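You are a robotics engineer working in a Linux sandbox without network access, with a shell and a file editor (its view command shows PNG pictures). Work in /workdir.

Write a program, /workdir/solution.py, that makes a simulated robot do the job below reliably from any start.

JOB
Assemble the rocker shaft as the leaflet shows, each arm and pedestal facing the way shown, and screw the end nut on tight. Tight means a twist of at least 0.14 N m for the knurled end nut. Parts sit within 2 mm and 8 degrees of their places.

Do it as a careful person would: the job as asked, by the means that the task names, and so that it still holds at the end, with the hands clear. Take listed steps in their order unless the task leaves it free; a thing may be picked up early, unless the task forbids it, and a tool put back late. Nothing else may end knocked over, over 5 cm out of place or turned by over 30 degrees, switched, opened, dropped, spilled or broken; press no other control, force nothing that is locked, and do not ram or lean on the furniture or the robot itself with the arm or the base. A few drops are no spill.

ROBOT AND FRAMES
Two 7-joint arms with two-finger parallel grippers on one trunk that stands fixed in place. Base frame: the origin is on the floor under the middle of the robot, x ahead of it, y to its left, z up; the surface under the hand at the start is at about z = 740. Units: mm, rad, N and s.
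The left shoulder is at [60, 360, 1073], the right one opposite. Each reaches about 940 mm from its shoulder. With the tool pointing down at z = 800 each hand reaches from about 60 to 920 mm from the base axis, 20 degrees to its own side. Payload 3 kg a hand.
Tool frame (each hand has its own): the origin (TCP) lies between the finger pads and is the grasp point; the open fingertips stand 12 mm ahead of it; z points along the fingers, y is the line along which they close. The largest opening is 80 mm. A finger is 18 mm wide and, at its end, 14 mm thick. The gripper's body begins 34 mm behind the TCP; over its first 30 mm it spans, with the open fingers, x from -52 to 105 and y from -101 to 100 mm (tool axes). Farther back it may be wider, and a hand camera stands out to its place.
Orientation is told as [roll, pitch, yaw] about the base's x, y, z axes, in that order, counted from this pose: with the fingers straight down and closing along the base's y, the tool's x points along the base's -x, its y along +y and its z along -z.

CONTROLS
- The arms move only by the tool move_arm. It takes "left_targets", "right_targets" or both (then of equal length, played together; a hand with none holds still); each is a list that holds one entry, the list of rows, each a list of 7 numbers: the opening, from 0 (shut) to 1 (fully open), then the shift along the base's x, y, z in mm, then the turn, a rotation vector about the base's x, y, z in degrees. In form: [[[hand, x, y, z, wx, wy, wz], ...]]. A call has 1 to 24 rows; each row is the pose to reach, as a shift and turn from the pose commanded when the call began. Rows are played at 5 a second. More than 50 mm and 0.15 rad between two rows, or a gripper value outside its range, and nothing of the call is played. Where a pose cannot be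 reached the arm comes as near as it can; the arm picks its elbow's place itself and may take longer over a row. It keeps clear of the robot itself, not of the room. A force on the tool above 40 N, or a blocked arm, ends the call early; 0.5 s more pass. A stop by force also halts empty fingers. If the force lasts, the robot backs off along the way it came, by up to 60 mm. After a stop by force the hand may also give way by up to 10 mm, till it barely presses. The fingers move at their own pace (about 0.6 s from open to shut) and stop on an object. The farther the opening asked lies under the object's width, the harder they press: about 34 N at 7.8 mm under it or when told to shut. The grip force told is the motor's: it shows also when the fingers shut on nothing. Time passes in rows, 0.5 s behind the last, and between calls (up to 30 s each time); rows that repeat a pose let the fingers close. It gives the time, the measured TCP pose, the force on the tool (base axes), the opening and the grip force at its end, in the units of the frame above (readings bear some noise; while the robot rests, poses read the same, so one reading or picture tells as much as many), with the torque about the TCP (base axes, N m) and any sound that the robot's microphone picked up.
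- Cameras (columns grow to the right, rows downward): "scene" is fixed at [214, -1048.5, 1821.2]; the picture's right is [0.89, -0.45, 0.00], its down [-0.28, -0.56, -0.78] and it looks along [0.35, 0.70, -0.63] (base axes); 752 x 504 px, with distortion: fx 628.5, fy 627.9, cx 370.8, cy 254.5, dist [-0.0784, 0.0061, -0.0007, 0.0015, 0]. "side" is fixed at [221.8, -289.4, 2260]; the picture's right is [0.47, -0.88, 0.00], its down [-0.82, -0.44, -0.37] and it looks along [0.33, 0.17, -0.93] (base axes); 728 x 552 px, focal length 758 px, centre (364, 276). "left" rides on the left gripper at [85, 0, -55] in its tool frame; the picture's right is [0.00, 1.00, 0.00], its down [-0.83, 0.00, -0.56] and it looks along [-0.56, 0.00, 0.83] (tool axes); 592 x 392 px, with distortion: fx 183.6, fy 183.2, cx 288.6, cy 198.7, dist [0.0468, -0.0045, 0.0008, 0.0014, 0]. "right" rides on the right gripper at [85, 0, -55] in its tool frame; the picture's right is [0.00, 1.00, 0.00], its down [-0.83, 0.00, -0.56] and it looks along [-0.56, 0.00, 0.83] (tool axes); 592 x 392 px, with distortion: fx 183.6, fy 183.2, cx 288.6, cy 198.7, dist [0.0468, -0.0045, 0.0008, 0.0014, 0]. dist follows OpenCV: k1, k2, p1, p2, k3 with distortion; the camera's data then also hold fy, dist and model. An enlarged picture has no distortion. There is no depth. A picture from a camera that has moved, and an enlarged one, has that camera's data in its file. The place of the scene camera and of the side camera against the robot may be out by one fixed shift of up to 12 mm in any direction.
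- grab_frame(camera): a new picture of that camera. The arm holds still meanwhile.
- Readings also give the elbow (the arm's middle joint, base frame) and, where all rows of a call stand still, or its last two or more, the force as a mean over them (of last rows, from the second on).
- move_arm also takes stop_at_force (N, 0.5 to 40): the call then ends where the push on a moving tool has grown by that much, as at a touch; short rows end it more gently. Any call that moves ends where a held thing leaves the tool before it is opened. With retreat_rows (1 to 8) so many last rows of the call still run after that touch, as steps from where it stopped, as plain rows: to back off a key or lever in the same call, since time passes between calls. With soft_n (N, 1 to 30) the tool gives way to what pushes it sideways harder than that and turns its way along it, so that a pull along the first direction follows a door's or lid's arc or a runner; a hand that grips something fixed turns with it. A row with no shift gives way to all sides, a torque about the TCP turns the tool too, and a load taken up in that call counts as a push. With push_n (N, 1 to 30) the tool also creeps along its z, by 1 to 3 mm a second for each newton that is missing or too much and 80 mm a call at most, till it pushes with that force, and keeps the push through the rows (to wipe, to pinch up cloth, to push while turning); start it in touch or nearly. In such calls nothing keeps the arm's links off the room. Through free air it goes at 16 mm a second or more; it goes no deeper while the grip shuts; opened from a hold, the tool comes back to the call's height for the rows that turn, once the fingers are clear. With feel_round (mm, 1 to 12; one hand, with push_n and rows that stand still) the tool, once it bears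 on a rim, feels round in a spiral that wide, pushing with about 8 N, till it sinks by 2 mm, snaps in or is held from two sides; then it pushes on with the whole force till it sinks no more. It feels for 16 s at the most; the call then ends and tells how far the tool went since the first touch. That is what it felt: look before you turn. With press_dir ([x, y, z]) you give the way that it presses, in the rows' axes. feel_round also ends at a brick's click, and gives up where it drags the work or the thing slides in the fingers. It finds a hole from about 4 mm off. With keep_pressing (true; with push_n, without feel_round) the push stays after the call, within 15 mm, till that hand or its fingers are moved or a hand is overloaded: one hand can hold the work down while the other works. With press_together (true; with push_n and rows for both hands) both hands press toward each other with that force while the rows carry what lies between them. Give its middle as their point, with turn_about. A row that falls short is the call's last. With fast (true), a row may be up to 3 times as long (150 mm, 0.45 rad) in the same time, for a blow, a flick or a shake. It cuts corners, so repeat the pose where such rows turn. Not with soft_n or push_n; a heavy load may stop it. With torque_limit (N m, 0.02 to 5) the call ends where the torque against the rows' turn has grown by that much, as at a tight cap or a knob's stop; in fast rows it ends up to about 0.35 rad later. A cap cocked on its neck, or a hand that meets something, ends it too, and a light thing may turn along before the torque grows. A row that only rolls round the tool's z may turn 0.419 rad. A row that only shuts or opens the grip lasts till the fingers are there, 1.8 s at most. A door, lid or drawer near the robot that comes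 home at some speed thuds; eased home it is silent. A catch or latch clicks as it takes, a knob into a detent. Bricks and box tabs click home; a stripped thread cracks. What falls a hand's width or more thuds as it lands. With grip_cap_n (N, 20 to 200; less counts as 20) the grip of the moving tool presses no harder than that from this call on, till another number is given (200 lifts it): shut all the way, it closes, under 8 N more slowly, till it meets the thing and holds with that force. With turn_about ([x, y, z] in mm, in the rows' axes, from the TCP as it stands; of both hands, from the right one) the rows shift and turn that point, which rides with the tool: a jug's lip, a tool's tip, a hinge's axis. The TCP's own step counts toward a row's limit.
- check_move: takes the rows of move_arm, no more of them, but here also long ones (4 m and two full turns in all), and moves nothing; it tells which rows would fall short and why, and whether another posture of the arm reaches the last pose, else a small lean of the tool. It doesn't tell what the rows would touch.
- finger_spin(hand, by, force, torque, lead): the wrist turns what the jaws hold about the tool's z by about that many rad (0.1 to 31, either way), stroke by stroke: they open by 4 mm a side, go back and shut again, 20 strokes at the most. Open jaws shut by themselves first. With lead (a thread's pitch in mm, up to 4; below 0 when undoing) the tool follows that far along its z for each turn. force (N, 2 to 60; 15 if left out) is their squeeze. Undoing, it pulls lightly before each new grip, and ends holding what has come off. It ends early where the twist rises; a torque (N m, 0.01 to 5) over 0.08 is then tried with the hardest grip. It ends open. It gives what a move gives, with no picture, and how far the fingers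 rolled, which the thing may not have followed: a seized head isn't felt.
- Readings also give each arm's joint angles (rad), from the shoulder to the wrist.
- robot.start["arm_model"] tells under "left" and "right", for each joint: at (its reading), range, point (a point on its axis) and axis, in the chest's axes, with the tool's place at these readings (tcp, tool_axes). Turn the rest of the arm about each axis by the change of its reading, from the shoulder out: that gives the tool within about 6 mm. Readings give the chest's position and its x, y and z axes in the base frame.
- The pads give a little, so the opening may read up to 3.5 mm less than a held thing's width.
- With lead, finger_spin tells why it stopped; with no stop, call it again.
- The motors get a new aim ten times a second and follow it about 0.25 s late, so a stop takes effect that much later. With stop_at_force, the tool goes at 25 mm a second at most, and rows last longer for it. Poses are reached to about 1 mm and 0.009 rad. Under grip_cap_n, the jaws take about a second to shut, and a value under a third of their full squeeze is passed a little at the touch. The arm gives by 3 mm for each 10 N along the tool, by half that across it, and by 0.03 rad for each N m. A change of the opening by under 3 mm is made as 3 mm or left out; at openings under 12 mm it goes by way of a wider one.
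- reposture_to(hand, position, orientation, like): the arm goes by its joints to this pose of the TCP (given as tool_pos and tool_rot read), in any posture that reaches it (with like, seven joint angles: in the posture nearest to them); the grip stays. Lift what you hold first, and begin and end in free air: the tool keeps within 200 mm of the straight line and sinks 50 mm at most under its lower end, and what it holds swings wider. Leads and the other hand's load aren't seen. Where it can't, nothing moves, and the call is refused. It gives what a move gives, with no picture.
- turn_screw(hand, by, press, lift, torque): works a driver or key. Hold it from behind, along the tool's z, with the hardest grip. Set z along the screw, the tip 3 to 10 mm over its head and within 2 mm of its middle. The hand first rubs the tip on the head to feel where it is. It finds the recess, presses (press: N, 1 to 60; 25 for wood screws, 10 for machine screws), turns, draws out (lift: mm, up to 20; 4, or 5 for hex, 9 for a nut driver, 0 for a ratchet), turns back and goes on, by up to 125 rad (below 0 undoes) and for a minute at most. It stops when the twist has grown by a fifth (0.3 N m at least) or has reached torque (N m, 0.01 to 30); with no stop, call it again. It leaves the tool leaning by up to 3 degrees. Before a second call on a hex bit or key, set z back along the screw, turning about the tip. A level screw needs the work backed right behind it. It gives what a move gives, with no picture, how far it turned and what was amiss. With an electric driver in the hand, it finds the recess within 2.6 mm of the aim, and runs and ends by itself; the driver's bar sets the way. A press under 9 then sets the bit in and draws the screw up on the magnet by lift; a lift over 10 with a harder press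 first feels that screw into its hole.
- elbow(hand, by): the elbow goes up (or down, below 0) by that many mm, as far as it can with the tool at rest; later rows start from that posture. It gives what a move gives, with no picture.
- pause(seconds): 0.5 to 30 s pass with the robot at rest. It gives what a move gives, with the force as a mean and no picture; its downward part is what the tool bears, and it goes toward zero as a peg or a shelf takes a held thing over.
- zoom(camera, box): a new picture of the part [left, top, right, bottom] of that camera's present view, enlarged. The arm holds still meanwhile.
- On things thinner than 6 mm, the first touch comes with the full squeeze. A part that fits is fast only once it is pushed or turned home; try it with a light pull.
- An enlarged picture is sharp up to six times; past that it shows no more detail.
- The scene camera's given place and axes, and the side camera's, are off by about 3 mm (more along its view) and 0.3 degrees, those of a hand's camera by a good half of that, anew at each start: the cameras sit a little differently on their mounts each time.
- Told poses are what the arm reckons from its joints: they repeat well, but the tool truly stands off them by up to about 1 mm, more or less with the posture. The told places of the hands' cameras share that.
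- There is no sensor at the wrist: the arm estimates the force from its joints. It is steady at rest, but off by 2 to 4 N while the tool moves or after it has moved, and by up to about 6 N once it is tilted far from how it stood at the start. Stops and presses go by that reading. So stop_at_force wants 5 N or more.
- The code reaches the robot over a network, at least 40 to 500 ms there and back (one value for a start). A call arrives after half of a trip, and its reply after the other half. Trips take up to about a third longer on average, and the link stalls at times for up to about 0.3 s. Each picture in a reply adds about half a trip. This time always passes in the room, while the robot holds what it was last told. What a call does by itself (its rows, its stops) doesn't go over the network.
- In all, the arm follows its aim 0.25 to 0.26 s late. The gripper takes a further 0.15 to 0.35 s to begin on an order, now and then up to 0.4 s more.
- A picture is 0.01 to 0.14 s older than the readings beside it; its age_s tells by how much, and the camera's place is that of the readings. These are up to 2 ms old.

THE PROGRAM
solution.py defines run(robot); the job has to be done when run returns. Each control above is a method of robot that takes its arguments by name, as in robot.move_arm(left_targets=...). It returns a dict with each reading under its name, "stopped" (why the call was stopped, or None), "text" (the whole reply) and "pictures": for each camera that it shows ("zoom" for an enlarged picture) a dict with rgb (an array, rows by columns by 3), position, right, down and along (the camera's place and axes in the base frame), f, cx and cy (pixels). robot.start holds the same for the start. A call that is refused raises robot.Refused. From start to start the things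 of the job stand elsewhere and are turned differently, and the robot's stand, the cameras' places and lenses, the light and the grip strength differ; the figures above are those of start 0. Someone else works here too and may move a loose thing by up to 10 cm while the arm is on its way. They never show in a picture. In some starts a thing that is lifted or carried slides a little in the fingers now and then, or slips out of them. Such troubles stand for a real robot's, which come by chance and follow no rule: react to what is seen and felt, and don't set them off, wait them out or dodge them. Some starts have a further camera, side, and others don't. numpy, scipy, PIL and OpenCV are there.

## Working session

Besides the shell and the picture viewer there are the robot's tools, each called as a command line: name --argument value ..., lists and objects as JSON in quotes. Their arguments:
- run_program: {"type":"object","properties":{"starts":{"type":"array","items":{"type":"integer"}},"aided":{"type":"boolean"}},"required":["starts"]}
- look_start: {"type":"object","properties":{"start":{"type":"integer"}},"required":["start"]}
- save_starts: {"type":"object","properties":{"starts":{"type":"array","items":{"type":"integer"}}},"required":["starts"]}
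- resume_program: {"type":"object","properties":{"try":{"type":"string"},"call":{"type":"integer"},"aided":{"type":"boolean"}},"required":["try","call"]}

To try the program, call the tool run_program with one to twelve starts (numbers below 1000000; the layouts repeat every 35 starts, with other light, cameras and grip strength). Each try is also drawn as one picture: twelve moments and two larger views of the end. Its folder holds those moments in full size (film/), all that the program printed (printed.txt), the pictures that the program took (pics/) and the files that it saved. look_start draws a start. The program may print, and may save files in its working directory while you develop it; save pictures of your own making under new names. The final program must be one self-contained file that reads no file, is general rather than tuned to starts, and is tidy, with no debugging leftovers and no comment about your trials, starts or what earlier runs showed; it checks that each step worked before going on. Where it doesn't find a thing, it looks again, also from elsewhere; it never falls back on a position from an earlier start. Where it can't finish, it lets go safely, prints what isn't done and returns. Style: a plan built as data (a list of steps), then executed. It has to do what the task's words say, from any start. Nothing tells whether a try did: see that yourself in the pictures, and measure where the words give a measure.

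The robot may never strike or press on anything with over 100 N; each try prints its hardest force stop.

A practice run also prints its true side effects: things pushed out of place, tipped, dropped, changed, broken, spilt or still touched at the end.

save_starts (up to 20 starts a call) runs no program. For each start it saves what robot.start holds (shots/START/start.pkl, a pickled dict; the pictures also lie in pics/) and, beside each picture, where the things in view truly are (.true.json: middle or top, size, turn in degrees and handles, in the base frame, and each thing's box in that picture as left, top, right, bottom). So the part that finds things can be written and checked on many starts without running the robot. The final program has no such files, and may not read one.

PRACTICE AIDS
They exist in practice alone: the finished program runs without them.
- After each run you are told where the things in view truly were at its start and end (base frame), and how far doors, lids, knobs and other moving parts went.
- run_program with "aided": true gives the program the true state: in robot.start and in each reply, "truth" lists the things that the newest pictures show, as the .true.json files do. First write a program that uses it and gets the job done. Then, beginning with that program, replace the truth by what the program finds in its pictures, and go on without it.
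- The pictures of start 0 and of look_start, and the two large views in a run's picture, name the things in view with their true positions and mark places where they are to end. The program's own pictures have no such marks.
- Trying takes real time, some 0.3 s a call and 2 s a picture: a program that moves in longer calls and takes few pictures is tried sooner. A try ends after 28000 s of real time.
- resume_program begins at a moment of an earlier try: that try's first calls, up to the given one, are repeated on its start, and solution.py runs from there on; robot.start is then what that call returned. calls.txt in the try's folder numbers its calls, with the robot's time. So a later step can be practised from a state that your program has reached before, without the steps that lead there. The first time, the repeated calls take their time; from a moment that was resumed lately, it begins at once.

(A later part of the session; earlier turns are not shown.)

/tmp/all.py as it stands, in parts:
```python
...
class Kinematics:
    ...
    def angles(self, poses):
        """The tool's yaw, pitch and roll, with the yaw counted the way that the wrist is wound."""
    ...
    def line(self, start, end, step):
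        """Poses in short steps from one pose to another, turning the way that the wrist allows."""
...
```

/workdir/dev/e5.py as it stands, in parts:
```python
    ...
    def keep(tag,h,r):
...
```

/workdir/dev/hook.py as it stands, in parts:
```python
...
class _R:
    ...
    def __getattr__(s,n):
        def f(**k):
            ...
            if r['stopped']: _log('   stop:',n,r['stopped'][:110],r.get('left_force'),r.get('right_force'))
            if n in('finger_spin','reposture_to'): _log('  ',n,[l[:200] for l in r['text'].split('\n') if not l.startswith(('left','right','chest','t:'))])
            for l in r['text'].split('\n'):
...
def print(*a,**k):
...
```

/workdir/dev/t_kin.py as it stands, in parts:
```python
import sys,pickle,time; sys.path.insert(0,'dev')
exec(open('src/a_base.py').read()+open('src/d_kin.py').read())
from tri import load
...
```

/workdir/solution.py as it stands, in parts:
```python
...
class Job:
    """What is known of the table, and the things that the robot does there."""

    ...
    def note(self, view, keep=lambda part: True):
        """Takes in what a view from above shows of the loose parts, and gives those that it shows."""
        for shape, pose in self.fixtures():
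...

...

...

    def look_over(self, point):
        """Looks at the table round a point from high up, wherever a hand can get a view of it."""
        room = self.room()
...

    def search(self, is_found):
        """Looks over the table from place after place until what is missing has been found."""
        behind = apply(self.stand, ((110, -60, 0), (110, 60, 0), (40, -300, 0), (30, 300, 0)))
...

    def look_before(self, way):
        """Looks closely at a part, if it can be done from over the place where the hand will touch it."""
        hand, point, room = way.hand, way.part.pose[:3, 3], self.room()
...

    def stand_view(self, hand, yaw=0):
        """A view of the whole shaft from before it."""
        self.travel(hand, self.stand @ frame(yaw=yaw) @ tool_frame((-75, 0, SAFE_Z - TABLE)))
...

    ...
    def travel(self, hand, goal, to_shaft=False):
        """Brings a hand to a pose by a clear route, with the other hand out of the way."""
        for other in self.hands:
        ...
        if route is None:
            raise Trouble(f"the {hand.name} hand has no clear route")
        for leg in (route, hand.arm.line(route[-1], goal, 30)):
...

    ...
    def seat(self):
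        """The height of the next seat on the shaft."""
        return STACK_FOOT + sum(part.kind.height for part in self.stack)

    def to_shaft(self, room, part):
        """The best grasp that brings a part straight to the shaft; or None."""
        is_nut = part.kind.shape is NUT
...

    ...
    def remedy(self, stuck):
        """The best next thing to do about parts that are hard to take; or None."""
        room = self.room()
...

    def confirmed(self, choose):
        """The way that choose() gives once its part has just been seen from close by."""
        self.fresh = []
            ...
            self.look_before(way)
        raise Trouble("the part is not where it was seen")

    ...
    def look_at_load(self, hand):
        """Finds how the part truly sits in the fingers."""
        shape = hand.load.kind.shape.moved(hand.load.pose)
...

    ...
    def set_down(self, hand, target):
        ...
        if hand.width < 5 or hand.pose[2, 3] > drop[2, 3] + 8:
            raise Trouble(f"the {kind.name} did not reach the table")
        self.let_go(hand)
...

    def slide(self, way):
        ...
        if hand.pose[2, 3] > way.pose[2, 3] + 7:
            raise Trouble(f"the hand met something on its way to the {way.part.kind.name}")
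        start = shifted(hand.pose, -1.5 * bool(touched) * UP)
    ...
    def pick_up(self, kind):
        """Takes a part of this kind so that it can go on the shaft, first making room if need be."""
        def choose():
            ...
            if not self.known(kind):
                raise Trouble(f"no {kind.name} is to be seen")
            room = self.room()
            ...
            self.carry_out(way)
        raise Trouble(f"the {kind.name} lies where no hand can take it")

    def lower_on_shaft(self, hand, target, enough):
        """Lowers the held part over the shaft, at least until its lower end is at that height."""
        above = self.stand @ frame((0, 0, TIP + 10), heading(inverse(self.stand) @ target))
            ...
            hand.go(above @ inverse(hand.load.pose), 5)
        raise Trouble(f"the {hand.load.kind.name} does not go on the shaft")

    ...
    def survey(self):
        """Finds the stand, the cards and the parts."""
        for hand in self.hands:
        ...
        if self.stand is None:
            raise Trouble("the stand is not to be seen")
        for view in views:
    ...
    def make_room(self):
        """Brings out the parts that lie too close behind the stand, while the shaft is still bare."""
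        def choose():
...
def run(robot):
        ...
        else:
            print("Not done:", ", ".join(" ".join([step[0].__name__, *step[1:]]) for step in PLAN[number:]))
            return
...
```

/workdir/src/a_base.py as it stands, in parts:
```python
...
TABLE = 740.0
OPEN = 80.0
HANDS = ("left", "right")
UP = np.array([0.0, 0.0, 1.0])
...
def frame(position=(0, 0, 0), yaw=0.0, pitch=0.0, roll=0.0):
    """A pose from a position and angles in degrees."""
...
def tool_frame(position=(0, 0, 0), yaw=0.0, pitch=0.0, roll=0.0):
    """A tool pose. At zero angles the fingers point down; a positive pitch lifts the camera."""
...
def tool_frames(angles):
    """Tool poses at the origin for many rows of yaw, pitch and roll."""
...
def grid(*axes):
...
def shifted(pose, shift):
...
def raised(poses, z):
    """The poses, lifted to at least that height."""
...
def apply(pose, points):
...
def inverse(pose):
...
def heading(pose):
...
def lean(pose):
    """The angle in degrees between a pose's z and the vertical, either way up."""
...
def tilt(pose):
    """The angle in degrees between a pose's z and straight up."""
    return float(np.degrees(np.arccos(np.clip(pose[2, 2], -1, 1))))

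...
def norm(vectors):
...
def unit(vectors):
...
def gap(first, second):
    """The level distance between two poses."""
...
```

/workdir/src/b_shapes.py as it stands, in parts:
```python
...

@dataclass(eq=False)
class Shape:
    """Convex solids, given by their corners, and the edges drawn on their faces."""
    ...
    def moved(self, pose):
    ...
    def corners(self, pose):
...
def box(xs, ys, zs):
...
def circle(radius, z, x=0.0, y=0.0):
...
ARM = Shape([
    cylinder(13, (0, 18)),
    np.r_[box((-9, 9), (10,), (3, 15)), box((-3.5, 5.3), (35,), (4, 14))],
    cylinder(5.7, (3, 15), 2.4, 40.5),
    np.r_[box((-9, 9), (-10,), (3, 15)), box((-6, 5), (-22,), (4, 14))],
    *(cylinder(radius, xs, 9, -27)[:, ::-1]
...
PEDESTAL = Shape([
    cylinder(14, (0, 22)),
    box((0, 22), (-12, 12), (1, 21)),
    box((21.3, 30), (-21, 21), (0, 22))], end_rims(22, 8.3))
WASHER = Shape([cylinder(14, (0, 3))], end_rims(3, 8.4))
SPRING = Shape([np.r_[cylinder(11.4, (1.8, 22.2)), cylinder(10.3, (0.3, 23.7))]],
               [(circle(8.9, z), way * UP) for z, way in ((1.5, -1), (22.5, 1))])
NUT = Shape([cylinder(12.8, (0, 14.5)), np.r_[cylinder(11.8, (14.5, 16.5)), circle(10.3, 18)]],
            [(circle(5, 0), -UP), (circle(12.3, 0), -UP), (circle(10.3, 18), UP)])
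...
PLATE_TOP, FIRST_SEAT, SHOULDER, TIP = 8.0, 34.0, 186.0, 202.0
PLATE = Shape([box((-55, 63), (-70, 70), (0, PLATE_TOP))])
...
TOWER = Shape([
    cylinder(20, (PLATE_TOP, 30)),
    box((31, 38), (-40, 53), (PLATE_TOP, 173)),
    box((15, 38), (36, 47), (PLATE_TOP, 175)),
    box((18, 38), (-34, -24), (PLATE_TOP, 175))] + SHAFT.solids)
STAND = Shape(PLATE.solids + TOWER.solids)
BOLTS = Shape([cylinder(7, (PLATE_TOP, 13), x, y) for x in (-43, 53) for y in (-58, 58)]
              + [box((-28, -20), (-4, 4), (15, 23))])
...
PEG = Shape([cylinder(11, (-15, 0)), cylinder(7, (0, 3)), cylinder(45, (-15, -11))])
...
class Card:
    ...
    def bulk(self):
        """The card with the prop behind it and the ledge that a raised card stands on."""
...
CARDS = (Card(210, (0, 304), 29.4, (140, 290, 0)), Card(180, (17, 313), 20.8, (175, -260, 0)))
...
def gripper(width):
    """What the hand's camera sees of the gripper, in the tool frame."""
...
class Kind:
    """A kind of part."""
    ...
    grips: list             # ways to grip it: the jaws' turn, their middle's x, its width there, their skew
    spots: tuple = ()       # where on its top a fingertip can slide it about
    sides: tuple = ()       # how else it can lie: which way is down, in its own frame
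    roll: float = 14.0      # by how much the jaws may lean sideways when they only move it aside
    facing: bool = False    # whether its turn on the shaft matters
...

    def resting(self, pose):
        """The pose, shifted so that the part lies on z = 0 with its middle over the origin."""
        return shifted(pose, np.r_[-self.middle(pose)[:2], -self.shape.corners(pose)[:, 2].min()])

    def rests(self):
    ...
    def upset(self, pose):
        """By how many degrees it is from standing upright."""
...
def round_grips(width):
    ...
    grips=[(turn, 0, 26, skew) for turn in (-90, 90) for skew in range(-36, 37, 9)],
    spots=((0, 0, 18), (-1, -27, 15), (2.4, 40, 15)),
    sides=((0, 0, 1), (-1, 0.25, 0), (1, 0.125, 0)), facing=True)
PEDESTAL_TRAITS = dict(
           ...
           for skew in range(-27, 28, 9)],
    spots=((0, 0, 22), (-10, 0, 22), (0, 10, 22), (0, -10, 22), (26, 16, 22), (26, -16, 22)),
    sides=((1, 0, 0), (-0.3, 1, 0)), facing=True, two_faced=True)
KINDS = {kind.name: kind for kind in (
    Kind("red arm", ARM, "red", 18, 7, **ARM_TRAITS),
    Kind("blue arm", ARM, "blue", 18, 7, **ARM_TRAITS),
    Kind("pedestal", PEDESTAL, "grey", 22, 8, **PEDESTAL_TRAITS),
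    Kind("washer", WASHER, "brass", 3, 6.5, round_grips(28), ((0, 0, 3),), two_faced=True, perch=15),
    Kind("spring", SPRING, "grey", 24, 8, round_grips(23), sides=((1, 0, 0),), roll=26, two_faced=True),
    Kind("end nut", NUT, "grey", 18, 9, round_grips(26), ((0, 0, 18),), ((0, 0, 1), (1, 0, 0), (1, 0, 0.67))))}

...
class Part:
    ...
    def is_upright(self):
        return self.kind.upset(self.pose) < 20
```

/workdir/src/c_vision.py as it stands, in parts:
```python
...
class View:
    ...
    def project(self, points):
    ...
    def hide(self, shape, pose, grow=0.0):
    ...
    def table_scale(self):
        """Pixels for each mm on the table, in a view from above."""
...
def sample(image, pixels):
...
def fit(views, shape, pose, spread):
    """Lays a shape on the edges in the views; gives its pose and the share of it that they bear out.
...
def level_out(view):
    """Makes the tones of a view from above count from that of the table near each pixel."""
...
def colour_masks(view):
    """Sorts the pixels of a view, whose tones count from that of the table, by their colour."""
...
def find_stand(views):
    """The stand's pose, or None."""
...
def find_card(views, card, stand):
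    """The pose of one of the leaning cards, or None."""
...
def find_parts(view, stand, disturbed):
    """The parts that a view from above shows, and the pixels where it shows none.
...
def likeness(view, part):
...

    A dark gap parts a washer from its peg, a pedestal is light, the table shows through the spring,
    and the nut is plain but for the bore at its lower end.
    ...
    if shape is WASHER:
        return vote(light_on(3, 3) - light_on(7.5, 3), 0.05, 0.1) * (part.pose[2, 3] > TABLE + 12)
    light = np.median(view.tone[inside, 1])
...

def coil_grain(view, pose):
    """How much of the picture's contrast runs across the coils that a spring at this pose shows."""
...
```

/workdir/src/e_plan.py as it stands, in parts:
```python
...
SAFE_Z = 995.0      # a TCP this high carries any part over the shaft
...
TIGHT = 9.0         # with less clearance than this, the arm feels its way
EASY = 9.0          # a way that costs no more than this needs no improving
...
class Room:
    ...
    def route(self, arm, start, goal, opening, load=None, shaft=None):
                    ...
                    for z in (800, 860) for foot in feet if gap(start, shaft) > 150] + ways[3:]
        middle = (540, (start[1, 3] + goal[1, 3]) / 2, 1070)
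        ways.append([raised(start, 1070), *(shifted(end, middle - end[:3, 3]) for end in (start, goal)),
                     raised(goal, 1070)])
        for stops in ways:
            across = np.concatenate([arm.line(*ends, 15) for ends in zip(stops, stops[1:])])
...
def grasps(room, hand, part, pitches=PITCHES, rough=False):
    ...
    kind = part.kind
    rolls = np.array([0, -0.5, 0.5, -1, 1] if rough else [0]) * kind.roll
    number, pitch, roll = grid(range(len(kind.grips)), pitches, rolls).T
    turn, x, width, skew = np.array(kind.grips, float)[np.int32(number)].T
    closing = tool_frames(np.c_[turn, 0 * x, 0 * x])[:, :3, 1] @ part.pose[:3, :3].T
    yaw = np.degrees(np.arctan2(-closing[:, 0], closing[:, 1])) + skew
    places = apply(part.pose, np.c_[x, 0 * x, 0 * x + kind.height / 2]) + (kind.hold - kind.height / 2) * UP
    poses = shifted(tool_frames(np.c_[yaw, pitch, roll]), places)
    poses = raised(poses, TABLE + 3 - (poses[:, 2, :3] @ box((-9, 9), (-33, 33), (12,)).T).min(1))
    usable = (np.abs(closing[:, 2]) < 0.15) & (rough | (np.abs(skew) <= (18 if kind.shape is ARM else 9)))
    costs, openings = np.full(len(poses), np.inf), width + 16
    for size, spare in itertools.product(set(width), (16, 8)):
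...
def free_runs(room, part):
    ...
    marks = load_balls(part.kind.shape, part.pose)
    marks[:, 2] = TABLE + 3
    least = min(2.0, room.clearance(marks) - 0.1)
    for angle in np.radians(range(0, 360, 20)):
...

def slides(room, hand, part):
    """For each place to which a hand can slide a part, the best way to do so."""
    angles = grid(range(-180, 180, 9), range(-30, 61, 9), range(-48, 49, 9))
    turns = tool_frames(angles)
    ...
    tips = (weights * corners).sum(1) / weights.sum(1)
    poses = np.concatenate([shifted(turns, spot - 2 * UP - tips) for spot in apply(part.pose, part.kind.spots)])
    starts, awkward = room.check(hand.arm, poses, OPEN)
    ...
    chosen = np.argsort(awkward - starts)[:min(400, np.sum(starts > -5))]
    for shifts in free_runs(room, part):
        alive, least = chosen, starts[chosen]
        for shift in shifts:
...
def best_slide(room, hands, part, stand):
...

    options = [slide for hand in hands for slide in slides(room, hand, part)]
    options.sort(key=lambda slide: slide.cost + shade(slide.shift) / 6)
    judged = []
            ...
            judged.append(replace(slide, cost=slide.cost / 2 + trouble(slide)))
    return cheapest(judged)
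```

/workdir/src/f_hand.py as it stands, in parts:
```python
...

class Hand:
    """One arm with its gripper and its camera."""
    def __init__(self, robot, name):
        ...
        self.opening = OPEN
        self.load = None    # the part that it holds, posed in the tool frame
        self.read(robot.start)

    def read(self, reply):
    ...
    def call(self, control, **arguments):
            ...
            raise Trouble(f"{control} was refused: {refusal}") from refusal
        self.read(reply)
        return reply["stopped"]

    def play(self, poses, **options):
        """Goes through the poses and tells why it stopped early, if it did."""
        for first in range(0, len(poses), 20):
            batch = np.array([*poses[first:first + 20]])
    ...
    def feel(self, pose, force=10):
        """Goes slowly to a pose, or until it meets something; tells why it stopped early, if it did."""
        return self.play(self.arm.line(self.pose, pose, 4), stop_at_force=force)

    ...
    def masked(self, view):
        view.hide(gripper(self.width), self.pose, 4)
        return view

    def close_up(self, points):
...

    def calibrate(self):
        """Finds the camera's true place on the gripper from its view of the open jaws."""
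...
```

View /tmp/a.png

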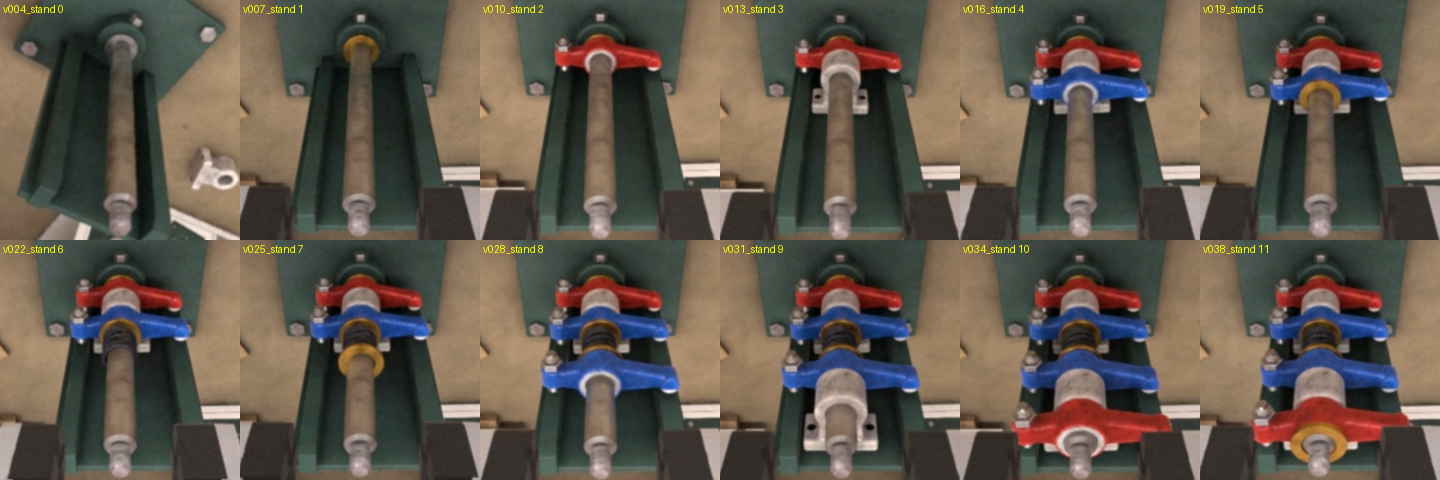

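```bash
cd /workdir; python3 - <<'E'
def sub(p,*pairs):
    s=open(p).read()
    for a,b in pairs:
        assert s.count(a)==1,(p,a,s.count(a))
        s=s.replace(a,b)
    open(p,'w').write(s)

sub('src/a_base.py',('''    return float(np.degrees(np.arccos(np.clip(pose[2, 2], -1, 1))))''','''    return np.degrees(np.arccos(np.clip(pose[..., 2, 2], -1, 1)))'''))

sub('src/b_shapes.py',
('''    spots: tuple = ()       # where on its top a fingertip can slide it about
''','''    probes: np.ndarray      # where it shows its colour when it is on the shaft
    spots: tuple = ()       # where on its top a fingertip can slide it about
'''),
('''    roll: float = 14.0 ''','''    steady: float = 35.0    # the tilt from which it falls back upright
    roll: float = 14.0 '''),
('''        return shifted(pose, np.r_[-self.middle(pose)[:2], -self.shape.corners(pose)[:, 2].min()])
''','''        return shifted(pose, np.r_[-self.middle(pose)[:2], -self.bottom(pose)])
'''),
('''    def resting(self, pose):''','''    def bottom(self, pose):
        return self.shape.corners(pose)[:, 2].min()

    def resting(self, pose):'''),
('''    spots=((0, 0, 18), (-1, -27, 15), (2.4, 40, 15)),
    sides=((0, 0, 1), (-1, 0.25, 0), (1, 0.125, 0)), facing=True)''',
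'''    probes=box((-2, 0, 2), (-21, -18, 18, 24, 30), (14,)),
    spots=((0, 0, 18), (-1, -27, 15), (2.4, 40, 15)),
    sides=((0, 0, 1), (-1, 0.25, 0), (1, 0.125, 0)), steady=70, facing=True)'''),
('''    spots=((0, 0, 22), (-10, 0, 22),''','''    probes=np.r_[box((23, 28), (-19, 19), (22,)), circle(11.2, 22)[6:27:2]],
    spots=((0, 0, 22), (-10, 0, 22),'''),
('''    Kind("washer", WASHER, "brass", 3, 6.5, round_grips(28), ((0, 0, 3),), two_faced=True, perch=15),
    Kind("spring", SPRING, "grey", 24, 8, round_grips(23), sides=((1, 0, 0),), roll=26, two_faced=True),
    Kind("end nut", NUT, "grey", 18, 9, round_grips(26), ((0, 0, 18),), ((0, 0, 1), (1, 0, 0), (1, 0, 0.67))))}''',
'''    Kind("washer", WASHER, "brass", 3, 6.5, round_grips(28), circle(11.5, 3)[7:26],
         spots=((0, 0, 3),), two_faced=True, perch=15),
    Kind("spring", SPRING, "grey", 24, 8, round_grips(23), box((-10,), (-4, -2, 0, 2, 4), range(12, 23, 2)),
         sides=((1, 0, 0),), steady=15, roll=26, two_faced=True),
    Kind("end nut", NUT, "grey", 18, 9, round_grips(26), circle(7, 18),
         spots=((0, 0, 18),), sides=((0, 0, 1), (1, 0, 0), (1, 0, 0.67))))}'''),
('''        return self.kind.upset(self.pose) < 20''','''        return self.kind.upset(self.pose) < 20

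    def is_perched(self):
        return self.kind.perch > 0 and self.pose[2, 3] > TABLE + 12

    def is_thin(self):
        """Whether the fingertips have to touch what it lies on to get hold of it."""
        return self.kind.perch > 0 and not self.is_perched()

    def is_on_edge(self):
        return self.kind.shape is ARM and lean(self.pose) > 45

    def place(self):
        """The point on the table under its middle."""
        return np.r_[self.kind.middle(self.pose)[:2], TABLE]

    def spots(self):
        """Where a fingertip can press on it to slide it about."""
        top = self.kind.shape.solids[0] if self.kind.spots else np.zeros((0, 3))
        if self.is_upright() or not len(top):
            return apply(self.pose, np.reshape(self.kind.spots, (-1, 3)))
        return np.r_[self.place()[:2], apply(self.pose, top)[:, 2].max()][None]'''))

sub('src/c_vision.py',
('''* (part.pose[2, 3] > TABLE + 12)''','''* part.is_perched()'''),
('''def coil_grain(''','''def heights_on_shaft(view, kind, stand, seat):
    """The heights, from just under its seat upward, at which a view of the shaft shows such a part."""
    masks, light = colour_masks(view), view.tone[..., 1]
    mask = masks[kind.colour]
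    if kind.colour == "grey":
        mask = mask & (light > -0.3 if kind.shape is PEDESTAL else light < -0.5 if kind.shape is SPRING else True)
    heights = np.arange(seat, TIP)
    probes = view.project(apply(stand, kind.probes + heights[:, None, None] * UP))
    shares = sample(mask & view.clear, probes).sum(1) / np.maximum(sample(view.clear, probes).sum(1), 4)
    return heights, shares


def coil_grain('''))

sub('src/e_plan.py',
('''BAYS =''','''STEEP_PITCHES = (-26, -18, 0, 42, 54, 59, 64)
BAYS ='''),
('''        middle = (540, (start[1, 3] + goal[1, 3]) / 2, 1070)
        ways.append([raised(start, 1070), *(shifted(end, middle - end[:3, 3]) for end in (start, goal)),
                     raised(goal, 1070)])
''','''        ends = np.array([start, goal])
        level = shifted(tool_frames(arm.angles(ends) * (1, 0, 0)), ends[:, :3, 3])
        middle = (540, ends[:, 1, 3].mean(), 1070)
        ways += [raised([start, *level, goal], z) for z in (860, SAFE_Z)]
        ways += [raised([start, *shifted(turns, middle - ends[:, :3, 3]), goal], 1070) for turns in (ends, level)]
'''),
('''    rolls = np.array([0, -0.5, 0.5, -1, 1] if rough else [0]) * kind.roll
    number, pitch, roll = grid(range(len(kind.grips)), pitches, rolls).T
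''','''    rolls = np.array([0, -0.5, 0.5, -1, 1] if rough and not part.is_thin() else [0]) * kind.roll
    number, pitch, roll = grid(range(len(kind.grips)), (0,) if part.is_thin() else pitches, rolls).T
'''),
('''    places = apply(part.pose, np.c_[x, 0 * x, 0 * x + kind.height / 2]) + (kind.hold - kind.height / 2) * UP
    poses = shifted(tool_frames(np.c_[yaw, pitch, roll]), places)
    poses = raised(poses, TABLE + 3 - (poses[:, 2, :3] @ box((-9, 9), (-33, 33), (12,)).T).min(1))
    usable = (np.abs(closing[:, 2]) < 0.15) & (rough | (np.abs(skew) <= (18 if kind.shape is ARM else 9)))
''','''    poses = tool_frames(np.c_[yaw, pitch, roll])
    poses = shifted(poses, apply(part.pose, np.c_[x, 0 * x, 0 * x + kind.height / 2]) - kind.hold * poses[:, :3, 2])
    floor = kind.bottom(part.pose) - kind.perch * part.is_perched()
    poses = raised(poses, floor + 3 - (poses[:, 2, :3] @ box((-9, 9), (-33, 33), (12,)).T).min(1))
    usable = np.abs(closing[:, 2]) < (0.35 if kind.shape is PEDESTAL else 0.15)
    usable &= np.abs(skew) <= (0 if lean(part.pose) > 20 else 90 if rough else 18 if kind.shape is ARM else 9)
'''),
('''@dataclass
class Slide:''','''def tumble(room, hand, part, places):
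    """The best grasp that sets an upset part down on its feet, or a nut on its side on the way there."""
    kind, best = part.kind, None
    turns = tool_frames(grid(range(-180, 180, 30), range(-52, 87, 6), (0,)))
    for grasp in grasps(room, hand, part, STEEP_PITCHES):
        if best and best.cost < grasp.cost + 3:
            break
        poses = turns @ grasp.held
        tilts = kind.upset(poses)
        halfway = (kind.shape is NUT and tilt(part.pose) > 150) & (np.abs(tilts - 90) < 12)
        chosen = np.flatnonzero(halfway | (tilts < kind.steady) & (np.abs(poses[:, 2] @ (grasp.held[1])) < 0.4))
        if len(chosen):
            rests = np.array([kind.resting(pose) for pose in poses[chosen]])
            targets = np.concatenate([shifted(rests, place + lift * UP) for place in places for lift in (0, 3)])
            bias = np.resize(np.r_[(tilts * ~halfway)[chosen], (tilts * ~halfway)[chosen] + 20], len(targets)) / 15
            best = cheapest([best, transfer(room, [grasp], targets, bias)])
    return best


@dataclass
class Slide:'''),
('''    marks[:, 2] = TABLE + 3
''','''    marks[:, 2] = part.kind.bottom(part.pose) + 3
'''),
('''for spot in apply(part.pose, part.kind.spots)])''','''for spot in part.spots()])'''),
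('''def slides(room, hand, part):
    """For each place to which a hand can slide a part, the best way to do so."""
''','''def slides(room, hand, part, runs):
    """For each place along these runs to which a hand can slide a part, the best way to do so."""
'''),
('''    for shifts in free_runs(room, part):
''','''    for shifts in runs:
'''),
('''slides(room, hand, part)]
''','''slides(room, hand, part, free_runs(room, part))]
'''),
('''    return cheapest(judged)''','''    return cheapest(judged)


def push_over(room, hands, part):
    """The best slide that tips an arm from its edge onto its lower face; or None."""
    run = np.outer((14, 28), unit(-part.pose[:3, 2] * (1, 1, 0)))
    return cheapest(slide for hand in hands for slide in slides(room, hand, part, [run]) if norm(slide.shift) > 20)'''))

sub('src/f_hand.py',
('''        self.load = None    # the part that it holds, posed in the tool frame
''','''        self.load = None        # the part that it holds, posed in the tool frame
        self.table_tone = 0.0   # how the table looks to its camera
'''),
('''        self.read(reply)
        return reply["stopped"]
''','''        self.read(reply)
        if self.load and (self.width < 5 or "left the tool" in (reply["stopped"] or "")):
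            name, self.load = self.load.kind.name, None
            raise Slip(f"the {name} slipped from the fingers", np.r_[self.pose[:2, 3], TABLE])
        return reply["stopped"]
'''),
('''class Hand:''','''class Slip(Trouble):
    """A part fell from the fingers over a place on the table."""

    def __init__(self, text, place):
        super().__init__(text)
        self.place = place


class Hand:'''),
('''        view.hide(gripper(self.width), self.pose, 4)
''','''        view.hide(gripper(self.width), self.pose, 4)
        view.tone -= self.table_tone
'''))
E
cat > src/g_job.py <<'E'

# ----------------------------------------------------------------------------------------- job

WORKTOP = (280, 1100, -620, 620)
VANTAGES = ((520, 240, 1120), (470, 150, 1170), (580, 330, 1120))    # of the left hand; the right one mirrors them


def around(point, reach):
    return point[0] - reach, point[0] + reach, point[1] - reach, point[1] + reach


class Job:
    """What is known of the table, and the things that the robot does there."""

    def __init__(self, robot, names):
        self.hands = [Hand(robot, name) for name in HANDS]
        self.wanted = [KINDS[name] for name in names]
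        self.vantages = itertools.cycle(VANTAGES)
        self.stand = None
        self.cards, self.pegs = [], []
        self.loose, self.stack = [], []
        self.fresh = []         # the parts that the last close look showed
        self.touched = None     # the part that was handled last
        self.disturbed = set()  # the kinds of which a part may have been upset
        self.clues = []         # places where a part went astray
        self.near_shaft = False  # whether the next part may be on the shaft already

    # --- knowing where things are

    def fixtures(self):
        return [(TOWER, self.stand), (BOLTS, self.stand), *self.cards,
                *((part.kind.shape, part.pose) for part in self.stack)]

    def room(self, without=None, extras=()):
        return Room([(PLATE, self.stand), *self.fixtures(), *extras, *((PEG, pose) for pose in self.pegs),
                     *((part.kind.shape, part.pose) for part in self.loose if part is not without)])

    def known(self, kind):
        return [part for part in self.loose if part.kind is kind]

    def knows_all(self):
        needed = self.wanted[len(self.stack):]
        return all(len(self.known(kind)) >= needed.count(kind) for kind in needed)

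    def note(self, view, keep=lambda part: True):
        """Takes in what a view from above shows of the loose parts, and gives those that it shows."""
        for shape, pose in self.fixtures():
            view.hide(shape, pose, 3 * view.table_scale())
        level_out(view)
        found, bare = find_parts(view, self.stand, self.disturbed)
        found = [part for part in found if keep(part)]

        def is_gone(part):
            middle = apply(part.pose, circle(9, part.kind.height / 2))
            return (sample(bare, view.project(middle)[None]).mean() > 0.7
                    or any(norm(part.place() - new.place()) < 21 for new in found))

        self.loose = [part for part in self.loose if not is_gone(part)] + found
        for part in filter(Part.is_perched, found):
            self.pegs = [peg for peg in self.pegs if gap(peg, part.pose) > 35] + [part.pose]
        return found

    def look_over(self, point):
        """Looks at the table round a point from high up, wherever a hand can get a view of it."""
        room = self.room()
        spots = point + np.array([(0, 0, 0), (-70, 0, 0), (0, -90, 0), (0, 90, 0)])
        views = (cheapest(lookout(room, hand, spot, (1000, 1050)) for hand in self.hands) for spot in spots)
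        place = next(filter(None, views), None)
        if place:
            self.travel(place.hand, place.pose)
            self.note(place.hand.overlook(around(point, 220), 1.6),
                      lambda part: np.abs(part.place() - point).max() < 175)

    def search(self, is_found):
        """Looks over the table from place after place until what is missing has been found."""
        near = list(apply(self.stand, ((110, -60, 0), (110, 60, 0), (30, -150, 0), (30, 150, 0))))
        wide = list(grid((560, 380, 780), (0, -250, 250, -480, 480), (TABLE,)))
        clues, self.clues = self.clues, []
        places = sorted(near + wide, key=lambda place: norm(place - clues[-1])) if clues else near + wide
        for point in clues + places:
            if not is_found():
                self.look_over(point)

    def look_before(self, way):
        """Looks closely at a part, if it can be done from over the place where the hand will touch it."""
        hand, point, room = way.hand, way.part.place(), self.room()
        hand.opening = way.opening
        poses = np.array([shifted(way.pose, lift * UP) for lift in (60, 90, 130, 180, 240)])
        good = room.shows(poses @ hand.mount, point) & (room.check(hand.arm, poses, way.opening)[0] > TIGHT)
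        place = Lookout(0, hand, poses[good][0]) if good.any() else lookout(room, hand, point, (880, 940, 1000))
        place = place or cheapest(lookout(room, other, point, (940, 1000, 1050)) for other in self.hands)
        self.fresh = []
        if place:
            self.travel(place.hand, place.pose)
            self.fresh = self.note(place.hand.overlook(around(point, 100), 2.5),
                                   lambda part: norm(part.place() - point) < 55)
        self.loose = [part for part in self.loose if part is not way.part]
        if not any(part.kind is way.part.kind for part in self.fresh):
            self.look_over(point)

    def stand_view(self, hand, yaw=0):
        """A view of the whole shaft from before it."""
        self.travel(hand, self.stand @ frame(yaw=yaw) @ tool_frame((-75, 0, SAFE_Z - TABLE)))
        return hand.close_up(apply(self.stand, box((-45, 45), (-65, 65), (20, TIP + 20))))

    def height_on_shaft(self, kind):
        """How far above its seat a part of this kind sits on the shaft; None if there is none."""
        hand = min(self.hands, key=lambda hand: gap(hand.pose, self.stand))
        heights, shares = heights_on_shaft(self.stand_view(hand), kind, self.stand, self.seat())
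        self.shares = shares
        return 0 if shares[0] > 0.5 else None

    # --- moving about

    def travel(self, hand, goal, to_shaft=False):
        """Brings a hand to a pose by a clear route, with the other hand out of the way."""
        for other in self.hands:
            if other is not hand and goal is not hand.rest and not other.is_resting():
                self.travel(other, other.rest)
        room = self.room()
        load = hand.load and load_balls(hand.load.kind.shape, hand.load.pose)
        opening = max(hand.opening, hand.width)
        route = room.route(hand.arm, hand.pose, goal, opening, load, self.stand if to_shaft else None)
        if route is None:
            raise Trouble(f"the {hand.name} hand has no clear route")
        for leg in (route, hand.arm.line(route[-1], goal, 30)):
            tight = room.check(hand.arm, leg, opening, load)[0] < TIGHT
            for poses in np.split(np.arange(len(leg)), np.flatnonzero(np.diff(tight)) + 1):
                hand.follow(leg[poses], **({"stop_at_force": 15} if tight[poses[0]] else {}))
            if leg is route and not hand.load and hand.pose[2, 3] > SAFE_Z - 5:
                hand.lift_elbow()

    # --- choosing what to do

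    def seat(self):
        """The height of the next seat on the shaft."""
        return FIRST_SEAT + sum(part.kind.height for part in self.stack)

    def to_shaft(self, room, part):
        """The best grasp that brings a part straight to the shaft; or None."""
        if not part.is_upright():
            return None
        is_nut = part.kind.shape is NUT
        heights = [TIP] if is_nut else [z for z in (168, 172, 175, 178) if z > self.seat() + 1] or [self.seat() + 5]
        yaw, z = grid((0,) if part.kind.facing else range(0, 360, 30), heights).T
        targets = np.array([self.stand @ frame((0, 0, height), turn) for turn, height in zip(yaw, z)])
        return cheapest(transfer(room, grasps(room, hand, part, (0,) if is_nut else PITCHES), targets,
                                 (z - z.min()) / 5) for hand in self.hands)

    def free_places(self, part):
        """Places on the open table before the stand where a part can be set down."""
        middle = apply(self.stand, (-190, 0, 0))
        points = grid(range(420, int(middle[0]) + 70, 20), range(-400, 401, 20), (TABLE,))
        taken = np.array([other.pose for other in self.loose if other is not part] + self.pegs + [self.stand])
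        crowding = np.maximum(110 - norm((points[:, None] - taken[:, :3, 3])[..., :2]).min(1), 0)
        costs = crowding / 5 + norm(points - middle) / 200
        return np.unique([points[np.argmin(costs + np.maximum(side * points[:, 1], 0) / 50)] for side in (-1, 0, 1)], axis=0)

    def spare_poses(self, part):
        """Poses at the free places, in which the part lies as it does now."""
        rest = part.kind.resting(part.pose)
        return np.array([frame(place, yaw) @ rest for place in self.free_places(part) for yaw in range(0, 360, 30)])

    def aside(self, room, part):
        """The best grasp that brings a part out to the open table and, if it can, onto its feet; or None."""
        targets, bias = self.spare_poses(part), 0
        if not part.is_upright():
            righting = cheapest(tumble(room, hand, part, self.free_places(part)) for hand in self.hands)
            if righting:
                return righting
            bias = 8 * np.abs(targets[:, 0, 1 if part.kind.shape is ARM else 2])
        return cheapest(transfer(room, grasps(room, hand, part, rough=True), targets, bias) for hand in self.hands)

    def remedy(self, stuck):
        """The best next thing to do about parts that are hard to take; or None."""
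        room = self.room()
        tip = cheapest(push_over(self.room(part), self.hands, part) for part in stuck if part.is_on_edge())
        lift = tip or cheapest(self.aside(room, part) for part in stuck)
        if lift and (lift.cost < EASY + 3 or not lift.part.is_upright()):
            return lift
        neighbours = [part for part in self.loose if part not in stuck and not part.is_perched()
                      and part.pose[0, 3] > self.stand[0, 3] - 30 and min(gap(part.pose, it.pose) for it in stuck) < 130]
        return (cheapest(self.aside(room, part) for part in neighbours)
                or cheapest([lift and replace(lift, cost=lift.cost + 2),
                             *(best_slide(self.room(part), self.hands, part, self.stand)
                               for part in stuck if len(part.spots()))]))

    def confirmed(self, choose):
        """The way that choose() gives once its part has just been seen from close by."""
        self.fresh = []
        for _ in range(8):
            way = choose()
            if way is None or way.part in self.fresh:
                return way
            self.look_before(way)
        raise Trouble("the part is not where it was seen")

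    # --- handling

    def take(self, grasp):
        hand, part = grasp.hand, grasp.part
        hand.opening = grasp.opening
        self.travel(hand, shifted(grasp.pose, 30 * UP))
        self.touched = part
        stopped = hand.feel(shifted(grasp.pose, -6 * part.is_thin() * UP), 8 if part.is_thin() else 10)
        if stopped and hand.pose[2, 3] > grasp.pose[2, 3] - part.is_thin():
            raise Trouble(f"the fingers met something on their way to the {part.kind.name}")
        held = shifted(grasp.held, (hand.pose - grasp.pose)[2, 3] * part.is_thin() * UP)
        hand.jaws(0)
        if abs(hand.width + 1 - grasp.width) > 4:
            hand.jaws(grasp.opening)
            raise Trouble(f"the jaws did not shut on the {part.kind.name}")
        self.loose.remove(part)
        hand.load = Part(part.kind, held)
        hand.follow(hand.arm.line(hand.pose, shifted(grasp.pose, 30 * UP), 5), stop_at_force=15)

    def look_at_load(self, hand):
        """Finds how the part truly sits in the fingers."""
        shape = hand.load.kind.shape.moved(hand.load.pose)
        view = hand.close_up(apply(hand.pose, np.vstack([shape.corners(frame(shift)) for shift in box(*[(-6, 6)] * 3)])))
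        pose, share = fit([view], shape, hand.pose, (1.5, 0.3, 1.5, 1, 4, 3))
        if share > 0.4:
            hand.load.pose = inverse(hand.pose) @ pose @ hand.load.pose

    def let_go(self, hand):
        hand.load = None
        hand.jaws(hand.width + 6)

    def set_down(self, hand, target):
        kind, drop = hand.load.kind, target @ inverse(hand.load.pose)
        self.travel(hand, shifted(drop, 25 * UP))
        hand.feel(shifted(drop, -1.5 * UP), 7)
        if hand.pose[2, 3] > drop[2, 3] + 8:
            raise Trouble(f"the {kind.name} did not reach the table")
        self.let_go(hand)
        hand.jaws(hand.width + 12)
        self.touched = Part(kind, target)
        self.loose.append(self.touched)
        hand.go(shifted(hand.pose, 40 * UP), 10)
        if not self.touched.is_upright():
            self.look_over(self.touched.place())

    def slide(self, way):
        hand = way.hand
        hand.opening = way.opening
        self.travel(hand, shifted(way.pose, 15 * UP))
        self.touched = way.part
        touched = hand.feel(shifted(way.pose, -5 * UP), 7)
        if hand.pose[2, 3] > way.pose[2, 3] + 7:
            raise Trouble(f"the hand met something on its way to the {way.part.kind.name}")
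        start = shifted(hand.pose, -1.5 * bool(touched) * UP)
        hand.play([start, *hand.arm.line(start, shifted(start, way.shift), 4)],
                  stop_at_force=28 if way.part.is_on_edge() else 16)
        way.part.pose = shifted(way.part.pose, (hand.pose - start)[:3, 3] * (1, 1, 0))
        hand.feel(shifted(hand.pose, 15 * UP), 15)

    def carry_out(self, way):
        if isinstance(way, Slide):
            self.slide(way)
        else:
            self.take(way)
            self.set_down(way.hand, way.target)

    def pick_up(self, kind):
        """Takes a part of this kind so that it can go on the shaft, first making room if need be."""
        def choose():
            self.search(self.knows_all if self.clues else lambda: self.known(kind))
            if not self.known(kind):
                self.disturbed.add(kind)
                raise Trouble(f"no {kind.name} is to be seen")
            room = self.room()
            direct = cheapest(self.to_shaft(room, part) for part in self.known(kind))
            if direct and (direct.cost < EASY + 6 or direct.part.is_perched() or patience == 0):
                return direct
            return self.remedy([part for part in self.known(kind) if not part.is_perched()]) or direct

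        for patience in range(6, -1, -1):
            way = self.confirmed(choose)
            if way is None:
                break
            if isinstance(way, Grasp) and gap(way.target, self.stand) < 1:
                self.take(way)
                return way
            self.carry_out(way)
        raise Trouble(f"the {kind.name} lies where no hand can take it")

    def lower_on_shaft(self, hand, target, enough):
        """Lowers the held part over the shaft, at least until its lower end is at that height."""
        def height():
            return (hand.pose @ hand.load.pose)[2, 3] - TABLE

        above = self.stand @ frame((0, 0, TIP + 10), heading(inverse(self.stand) @ target))
        self.near_shaft = True
        self.travel(hand, above @ inverse(hand.load.pose), to_shaft=True)
        for _ in range(3):
            self.look_at_load(hand)
            hand.go(above @ inverse(hand.load.pose), 5)
            for turn in (0, 3, -3, 6, -6):
                if turn:
                    hand.feel(shifted(hand.pose, 2 * UP))
                    hand.feel(raised(target, TABLE + height()) @ frame(yaw=turn) @ inverse(hand.load.pose))
                stopped = hand.feel(target @ frame(yaw=turn) @ inverse(hand.load.pose))
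                if not (stopped and hand.load.kind.facing and target[2, 3] - TABLE + 1.5 < height() < enough):
                    break
            if height() < enough:
                return
            hand.go(raised(hand.pose, hand.pose[2, 3] + TIP + 10 - height()), 5)
        raise Trouble(f"the {hand.load.kind.name} does not go on the shaft")

    def add_to_stack(self, kind):
        self.stack.append(Part(kind, self.stand @ frame((0, 0, self.seat()))))
        self.near_shaft, self.touched, self.clues = False, None, []

    # --- the steps of the plan

    def survey(self):
        """Finds the stand, the cards and the parts."""
        vantage, views = next(self.vantages), []
        for hand in self.hands:
            hand.opening = OPEN
            hand.go(tool_frame(np.multiply(vantage, (1, hand.side, 1))))
        for hand in self.hands:
            hand.calibrate()
            views.append(hand.overlook(WORKTOP, 1.2))
            hand.learn_table(views[-1])
        self.stand = find_stand(views)
        if self.stand is None:
            raise Trouble("the stand is not to be seen")
        for view in views:
            view.hide(TOWER, self.stand, 3)
        poses = [find_card(views, card, self.stand) for card in CARDS]
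        self.cards = [(card.bulk(), pose) for card, pose in zip(CARDS, poses) if pose is not None]
        for view in views:
            self.note(view)
        views = [self.stand_view(hand, -35 * hand.side) for hand in self.hands]
        self.stand, _ = fit(views, STAND, self.stand, (3, 3, 0, 0, 0, 1))
        self.search(self.knows_all)

    def make_room(self):
        """Brings out the parts that lie too close behind the stand, while the shaft is still bare."""
        def choose():
            if self.clues:
                self.search(self.knows_all)
            room = self.room(extras=[(ARM, self.stand @ frame((0, 0, z))) for z in (37, 125)])
            behind = [part for part in self.loose if part.pose[0, 3] > self.stand[0, 3] + 30 and not part.is_perched()]
            ways = [self.to_shaft(room, part) for part in behind]
            stuck = [part for part, way in zip(behind, ways) if way is None or way.cost > EASY + 3]
            return self.remedy(stuck) if stuck else None

        for _ in range(15):
            way = self.confirmed(choose)
            if way is None:
                return
            self.carry_out(way)

    def thread(self, name):
        """Puts a part over the shaft and lets it slide down to its seat."""
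        kind = KINDS[name]
        height = self.height_on_shaft(kind) if self.near_shaft else None
        if height is None:
            self.near_shaft = False
            grasp = self.pick_up(kind)
            hand = grasp.hand
            self.lower_on_shaft(hand, grasp.target, max(SHOULDER - 3, self.seat() + 8))
            self.let_go(hand)
            hand.go(raised(hand.pose, SAFE_Z - 20), 15)
            height = self.height_on_shaft(kind)
        self.add_to_stack(kind)

    def screw_on(self, name):
        """Sets the nut on the shaft's end and turns it until it is tight."""
        kind = KINDS[name]
        grasp = self.pick_up(kind)
        hand = grasp.hand
        self.lower_on_shaft(hand, shifted(grasp.target, -12 * UP), TIP - 3)
        held, hand.load = hand.load.pose, None
        for _ in range(6):
            stopped = hand.call("finger_spin", hand=hand.name, by=25, force=15, torque=0.24, lead=1.5)
            if stopped:
                break
        print("nut at", (hand.pose @ held)[2, 3])
        hand.opening = hand.width
        hand.go(raised(hand.pose, SAFE_Z - 20), 15)
        self.height_on_shaft(kind)
        self.add_to_stack(kind)

    def withdraw(self):
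        for hand in self.hands:
            self.travel(hand, hand.rest)

    def recover(self, trouble):
        """After a mishap: lifts the hands clear, sets down what they hold and notes what is in doubt."""
        if self.touched:
            self.disturbed.add(self.touched.kind)
        if isinstance(trouble, Slip):
            self.clues.append(trouble.place)
        for hand in self.hands:
            if hand.pose[2, 3] < SAFE_Z - 10:
                hand.feel(shifted(hand.pose, 15 * UP), 20)
                hand.play(hand.arm.line(hand.pose, raised(hand.pose, SAFE_Z), 20), stop_at_force=20)
        for hand in self.hands:
            if hand.load:
                targets = self.spare_poses(Part(hand.load.kind, self.touched.pose))
                targets[:, 2, 3] -= targets[:, 2, 3] * 0
                drops = targets @ inverse(hand.load.pose)
                costs = self.room().cost(hand.arm, raised(drops, TABLE + 15), hand.width + 18) + hand.effort(drops)
                self.set_down(hand, targets[costs.argmin()])


# ---------------------------------------------------------------------------------------- plan

STACK = ["washer", "red arm", "pedestal", "blue arm", "washer", "spring",
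         "washer", "blue arm", "pedestal", "red arm", "washer"]
PLAN = [
    (Job.survey,),
    (Job.make_room,),
    *((Job.thread, name) for name in STACK),
    (Job.screw_on, "end nut"),
    (Job.withdraw,)]
ATTEMPTS = 6


def attempt(job, action, *arguments):
    """Tries a step until it has worked, mending what went wrong in between; tells whether it did."""
    trouble = None
    for _ in range(ATTEMPTS):
        try:
            if trouble:
                job.recover(trouble)
            action(job, *arguments)
            return True
        except Trouble as error:
            print(action.__name__, *arguments, "-", error)
            trouble = error
    return False


def run(robot):
    job = Job(robot, STACK + ["end nut"])
    for number, step in enumerate(PLAN):
        if not attempt(job, *step):
            attempt(job, Job.recover, None)
            if job.stand is not None:
                attempt(job, Job.withdraw)
            print("Not done:", ", ".join(" ".join([action.__name__, *names]) for action, *names in PLAN[number:]))
            return
    print("Done: the rocker shaft is assembled and its nut is tight.")
E
python3 - <<'E'
p='/workdir/src/f_hand.py'; s=open(p).read()
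s=s.replace('''    def calibrate(self):''','''    def learn_table(self, view):
        """Takes the table's tone from a view that shows mostly table."""
        tone = np.median(view.tone[view.clear], axis=0)
        self.table_tone += tone
        view.tone -= tone

    def calibrate(self):''')
open(p,'w').write(s)
p='/workdir/src/g_job.py'; s=open(p).read()
s=s.replace("                targets[:, 2, 3] -= targets[:, 2, 3] * 0\n","")
open(p,'w').write(s)
E
cat dev/surv.py
```

```text
from lib import *
import truth
M=np.eye(4); M[:3]=np.transpose([[0,1,0],[-.8272,0,-.5619],[-.5619,0,.8272],[85,0,-55]])
CAL=np.load('dev/cal008.npy')
def tool_of(r,h): return tool_frame(r[h+'_tool_pos'],*np.degrees(r[h+'_tool_rot'])[::-1])
def survey(s,h,scale=1.2):
    D=pickle.load(open(f'runs/008_start{s}/data.pkl','rb'))
    T=[x for x in D if x[0]=='tile' and x[1]==h]
    tool=tool_of(T[0][3],h); cam=tool@shifted(M,CAL[(s-35)*2+HANDS.index(h),:3])
    v=from_above([(x[2]['rgb'],lens_of(x[2])) for x in T],cam,(280,1020,-620,620),scale)
    v.hide(gripper(80),tool,4)
    return v
def paint(m,v):
    im=np.zeros(v.clear.shape+(3,),np.uint8)+np.uint8(100)*v.clear[...,None]
    for k,c in dict(red=(255,0,0),blue=(0,0,255),green=(0,160,0),brass=(255,200,0),grey=(255,255,255),dark=(160,0,160)).items(): im[m[k]&v.clear]=c
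    return im
if __name__=='__main__':
    ims=[]
    for s,h in ((38,'right'),(42,'right'),(44,'left')):
        t=time.time(); v=survey(s,h); t1=time.time(); m=colour_masks(v); print(t1-t,time.time()-t1)
        ims+=[rgb_of(v),paint(m,v)]
    sheet(ims,'dev/a.png',2,950)
```

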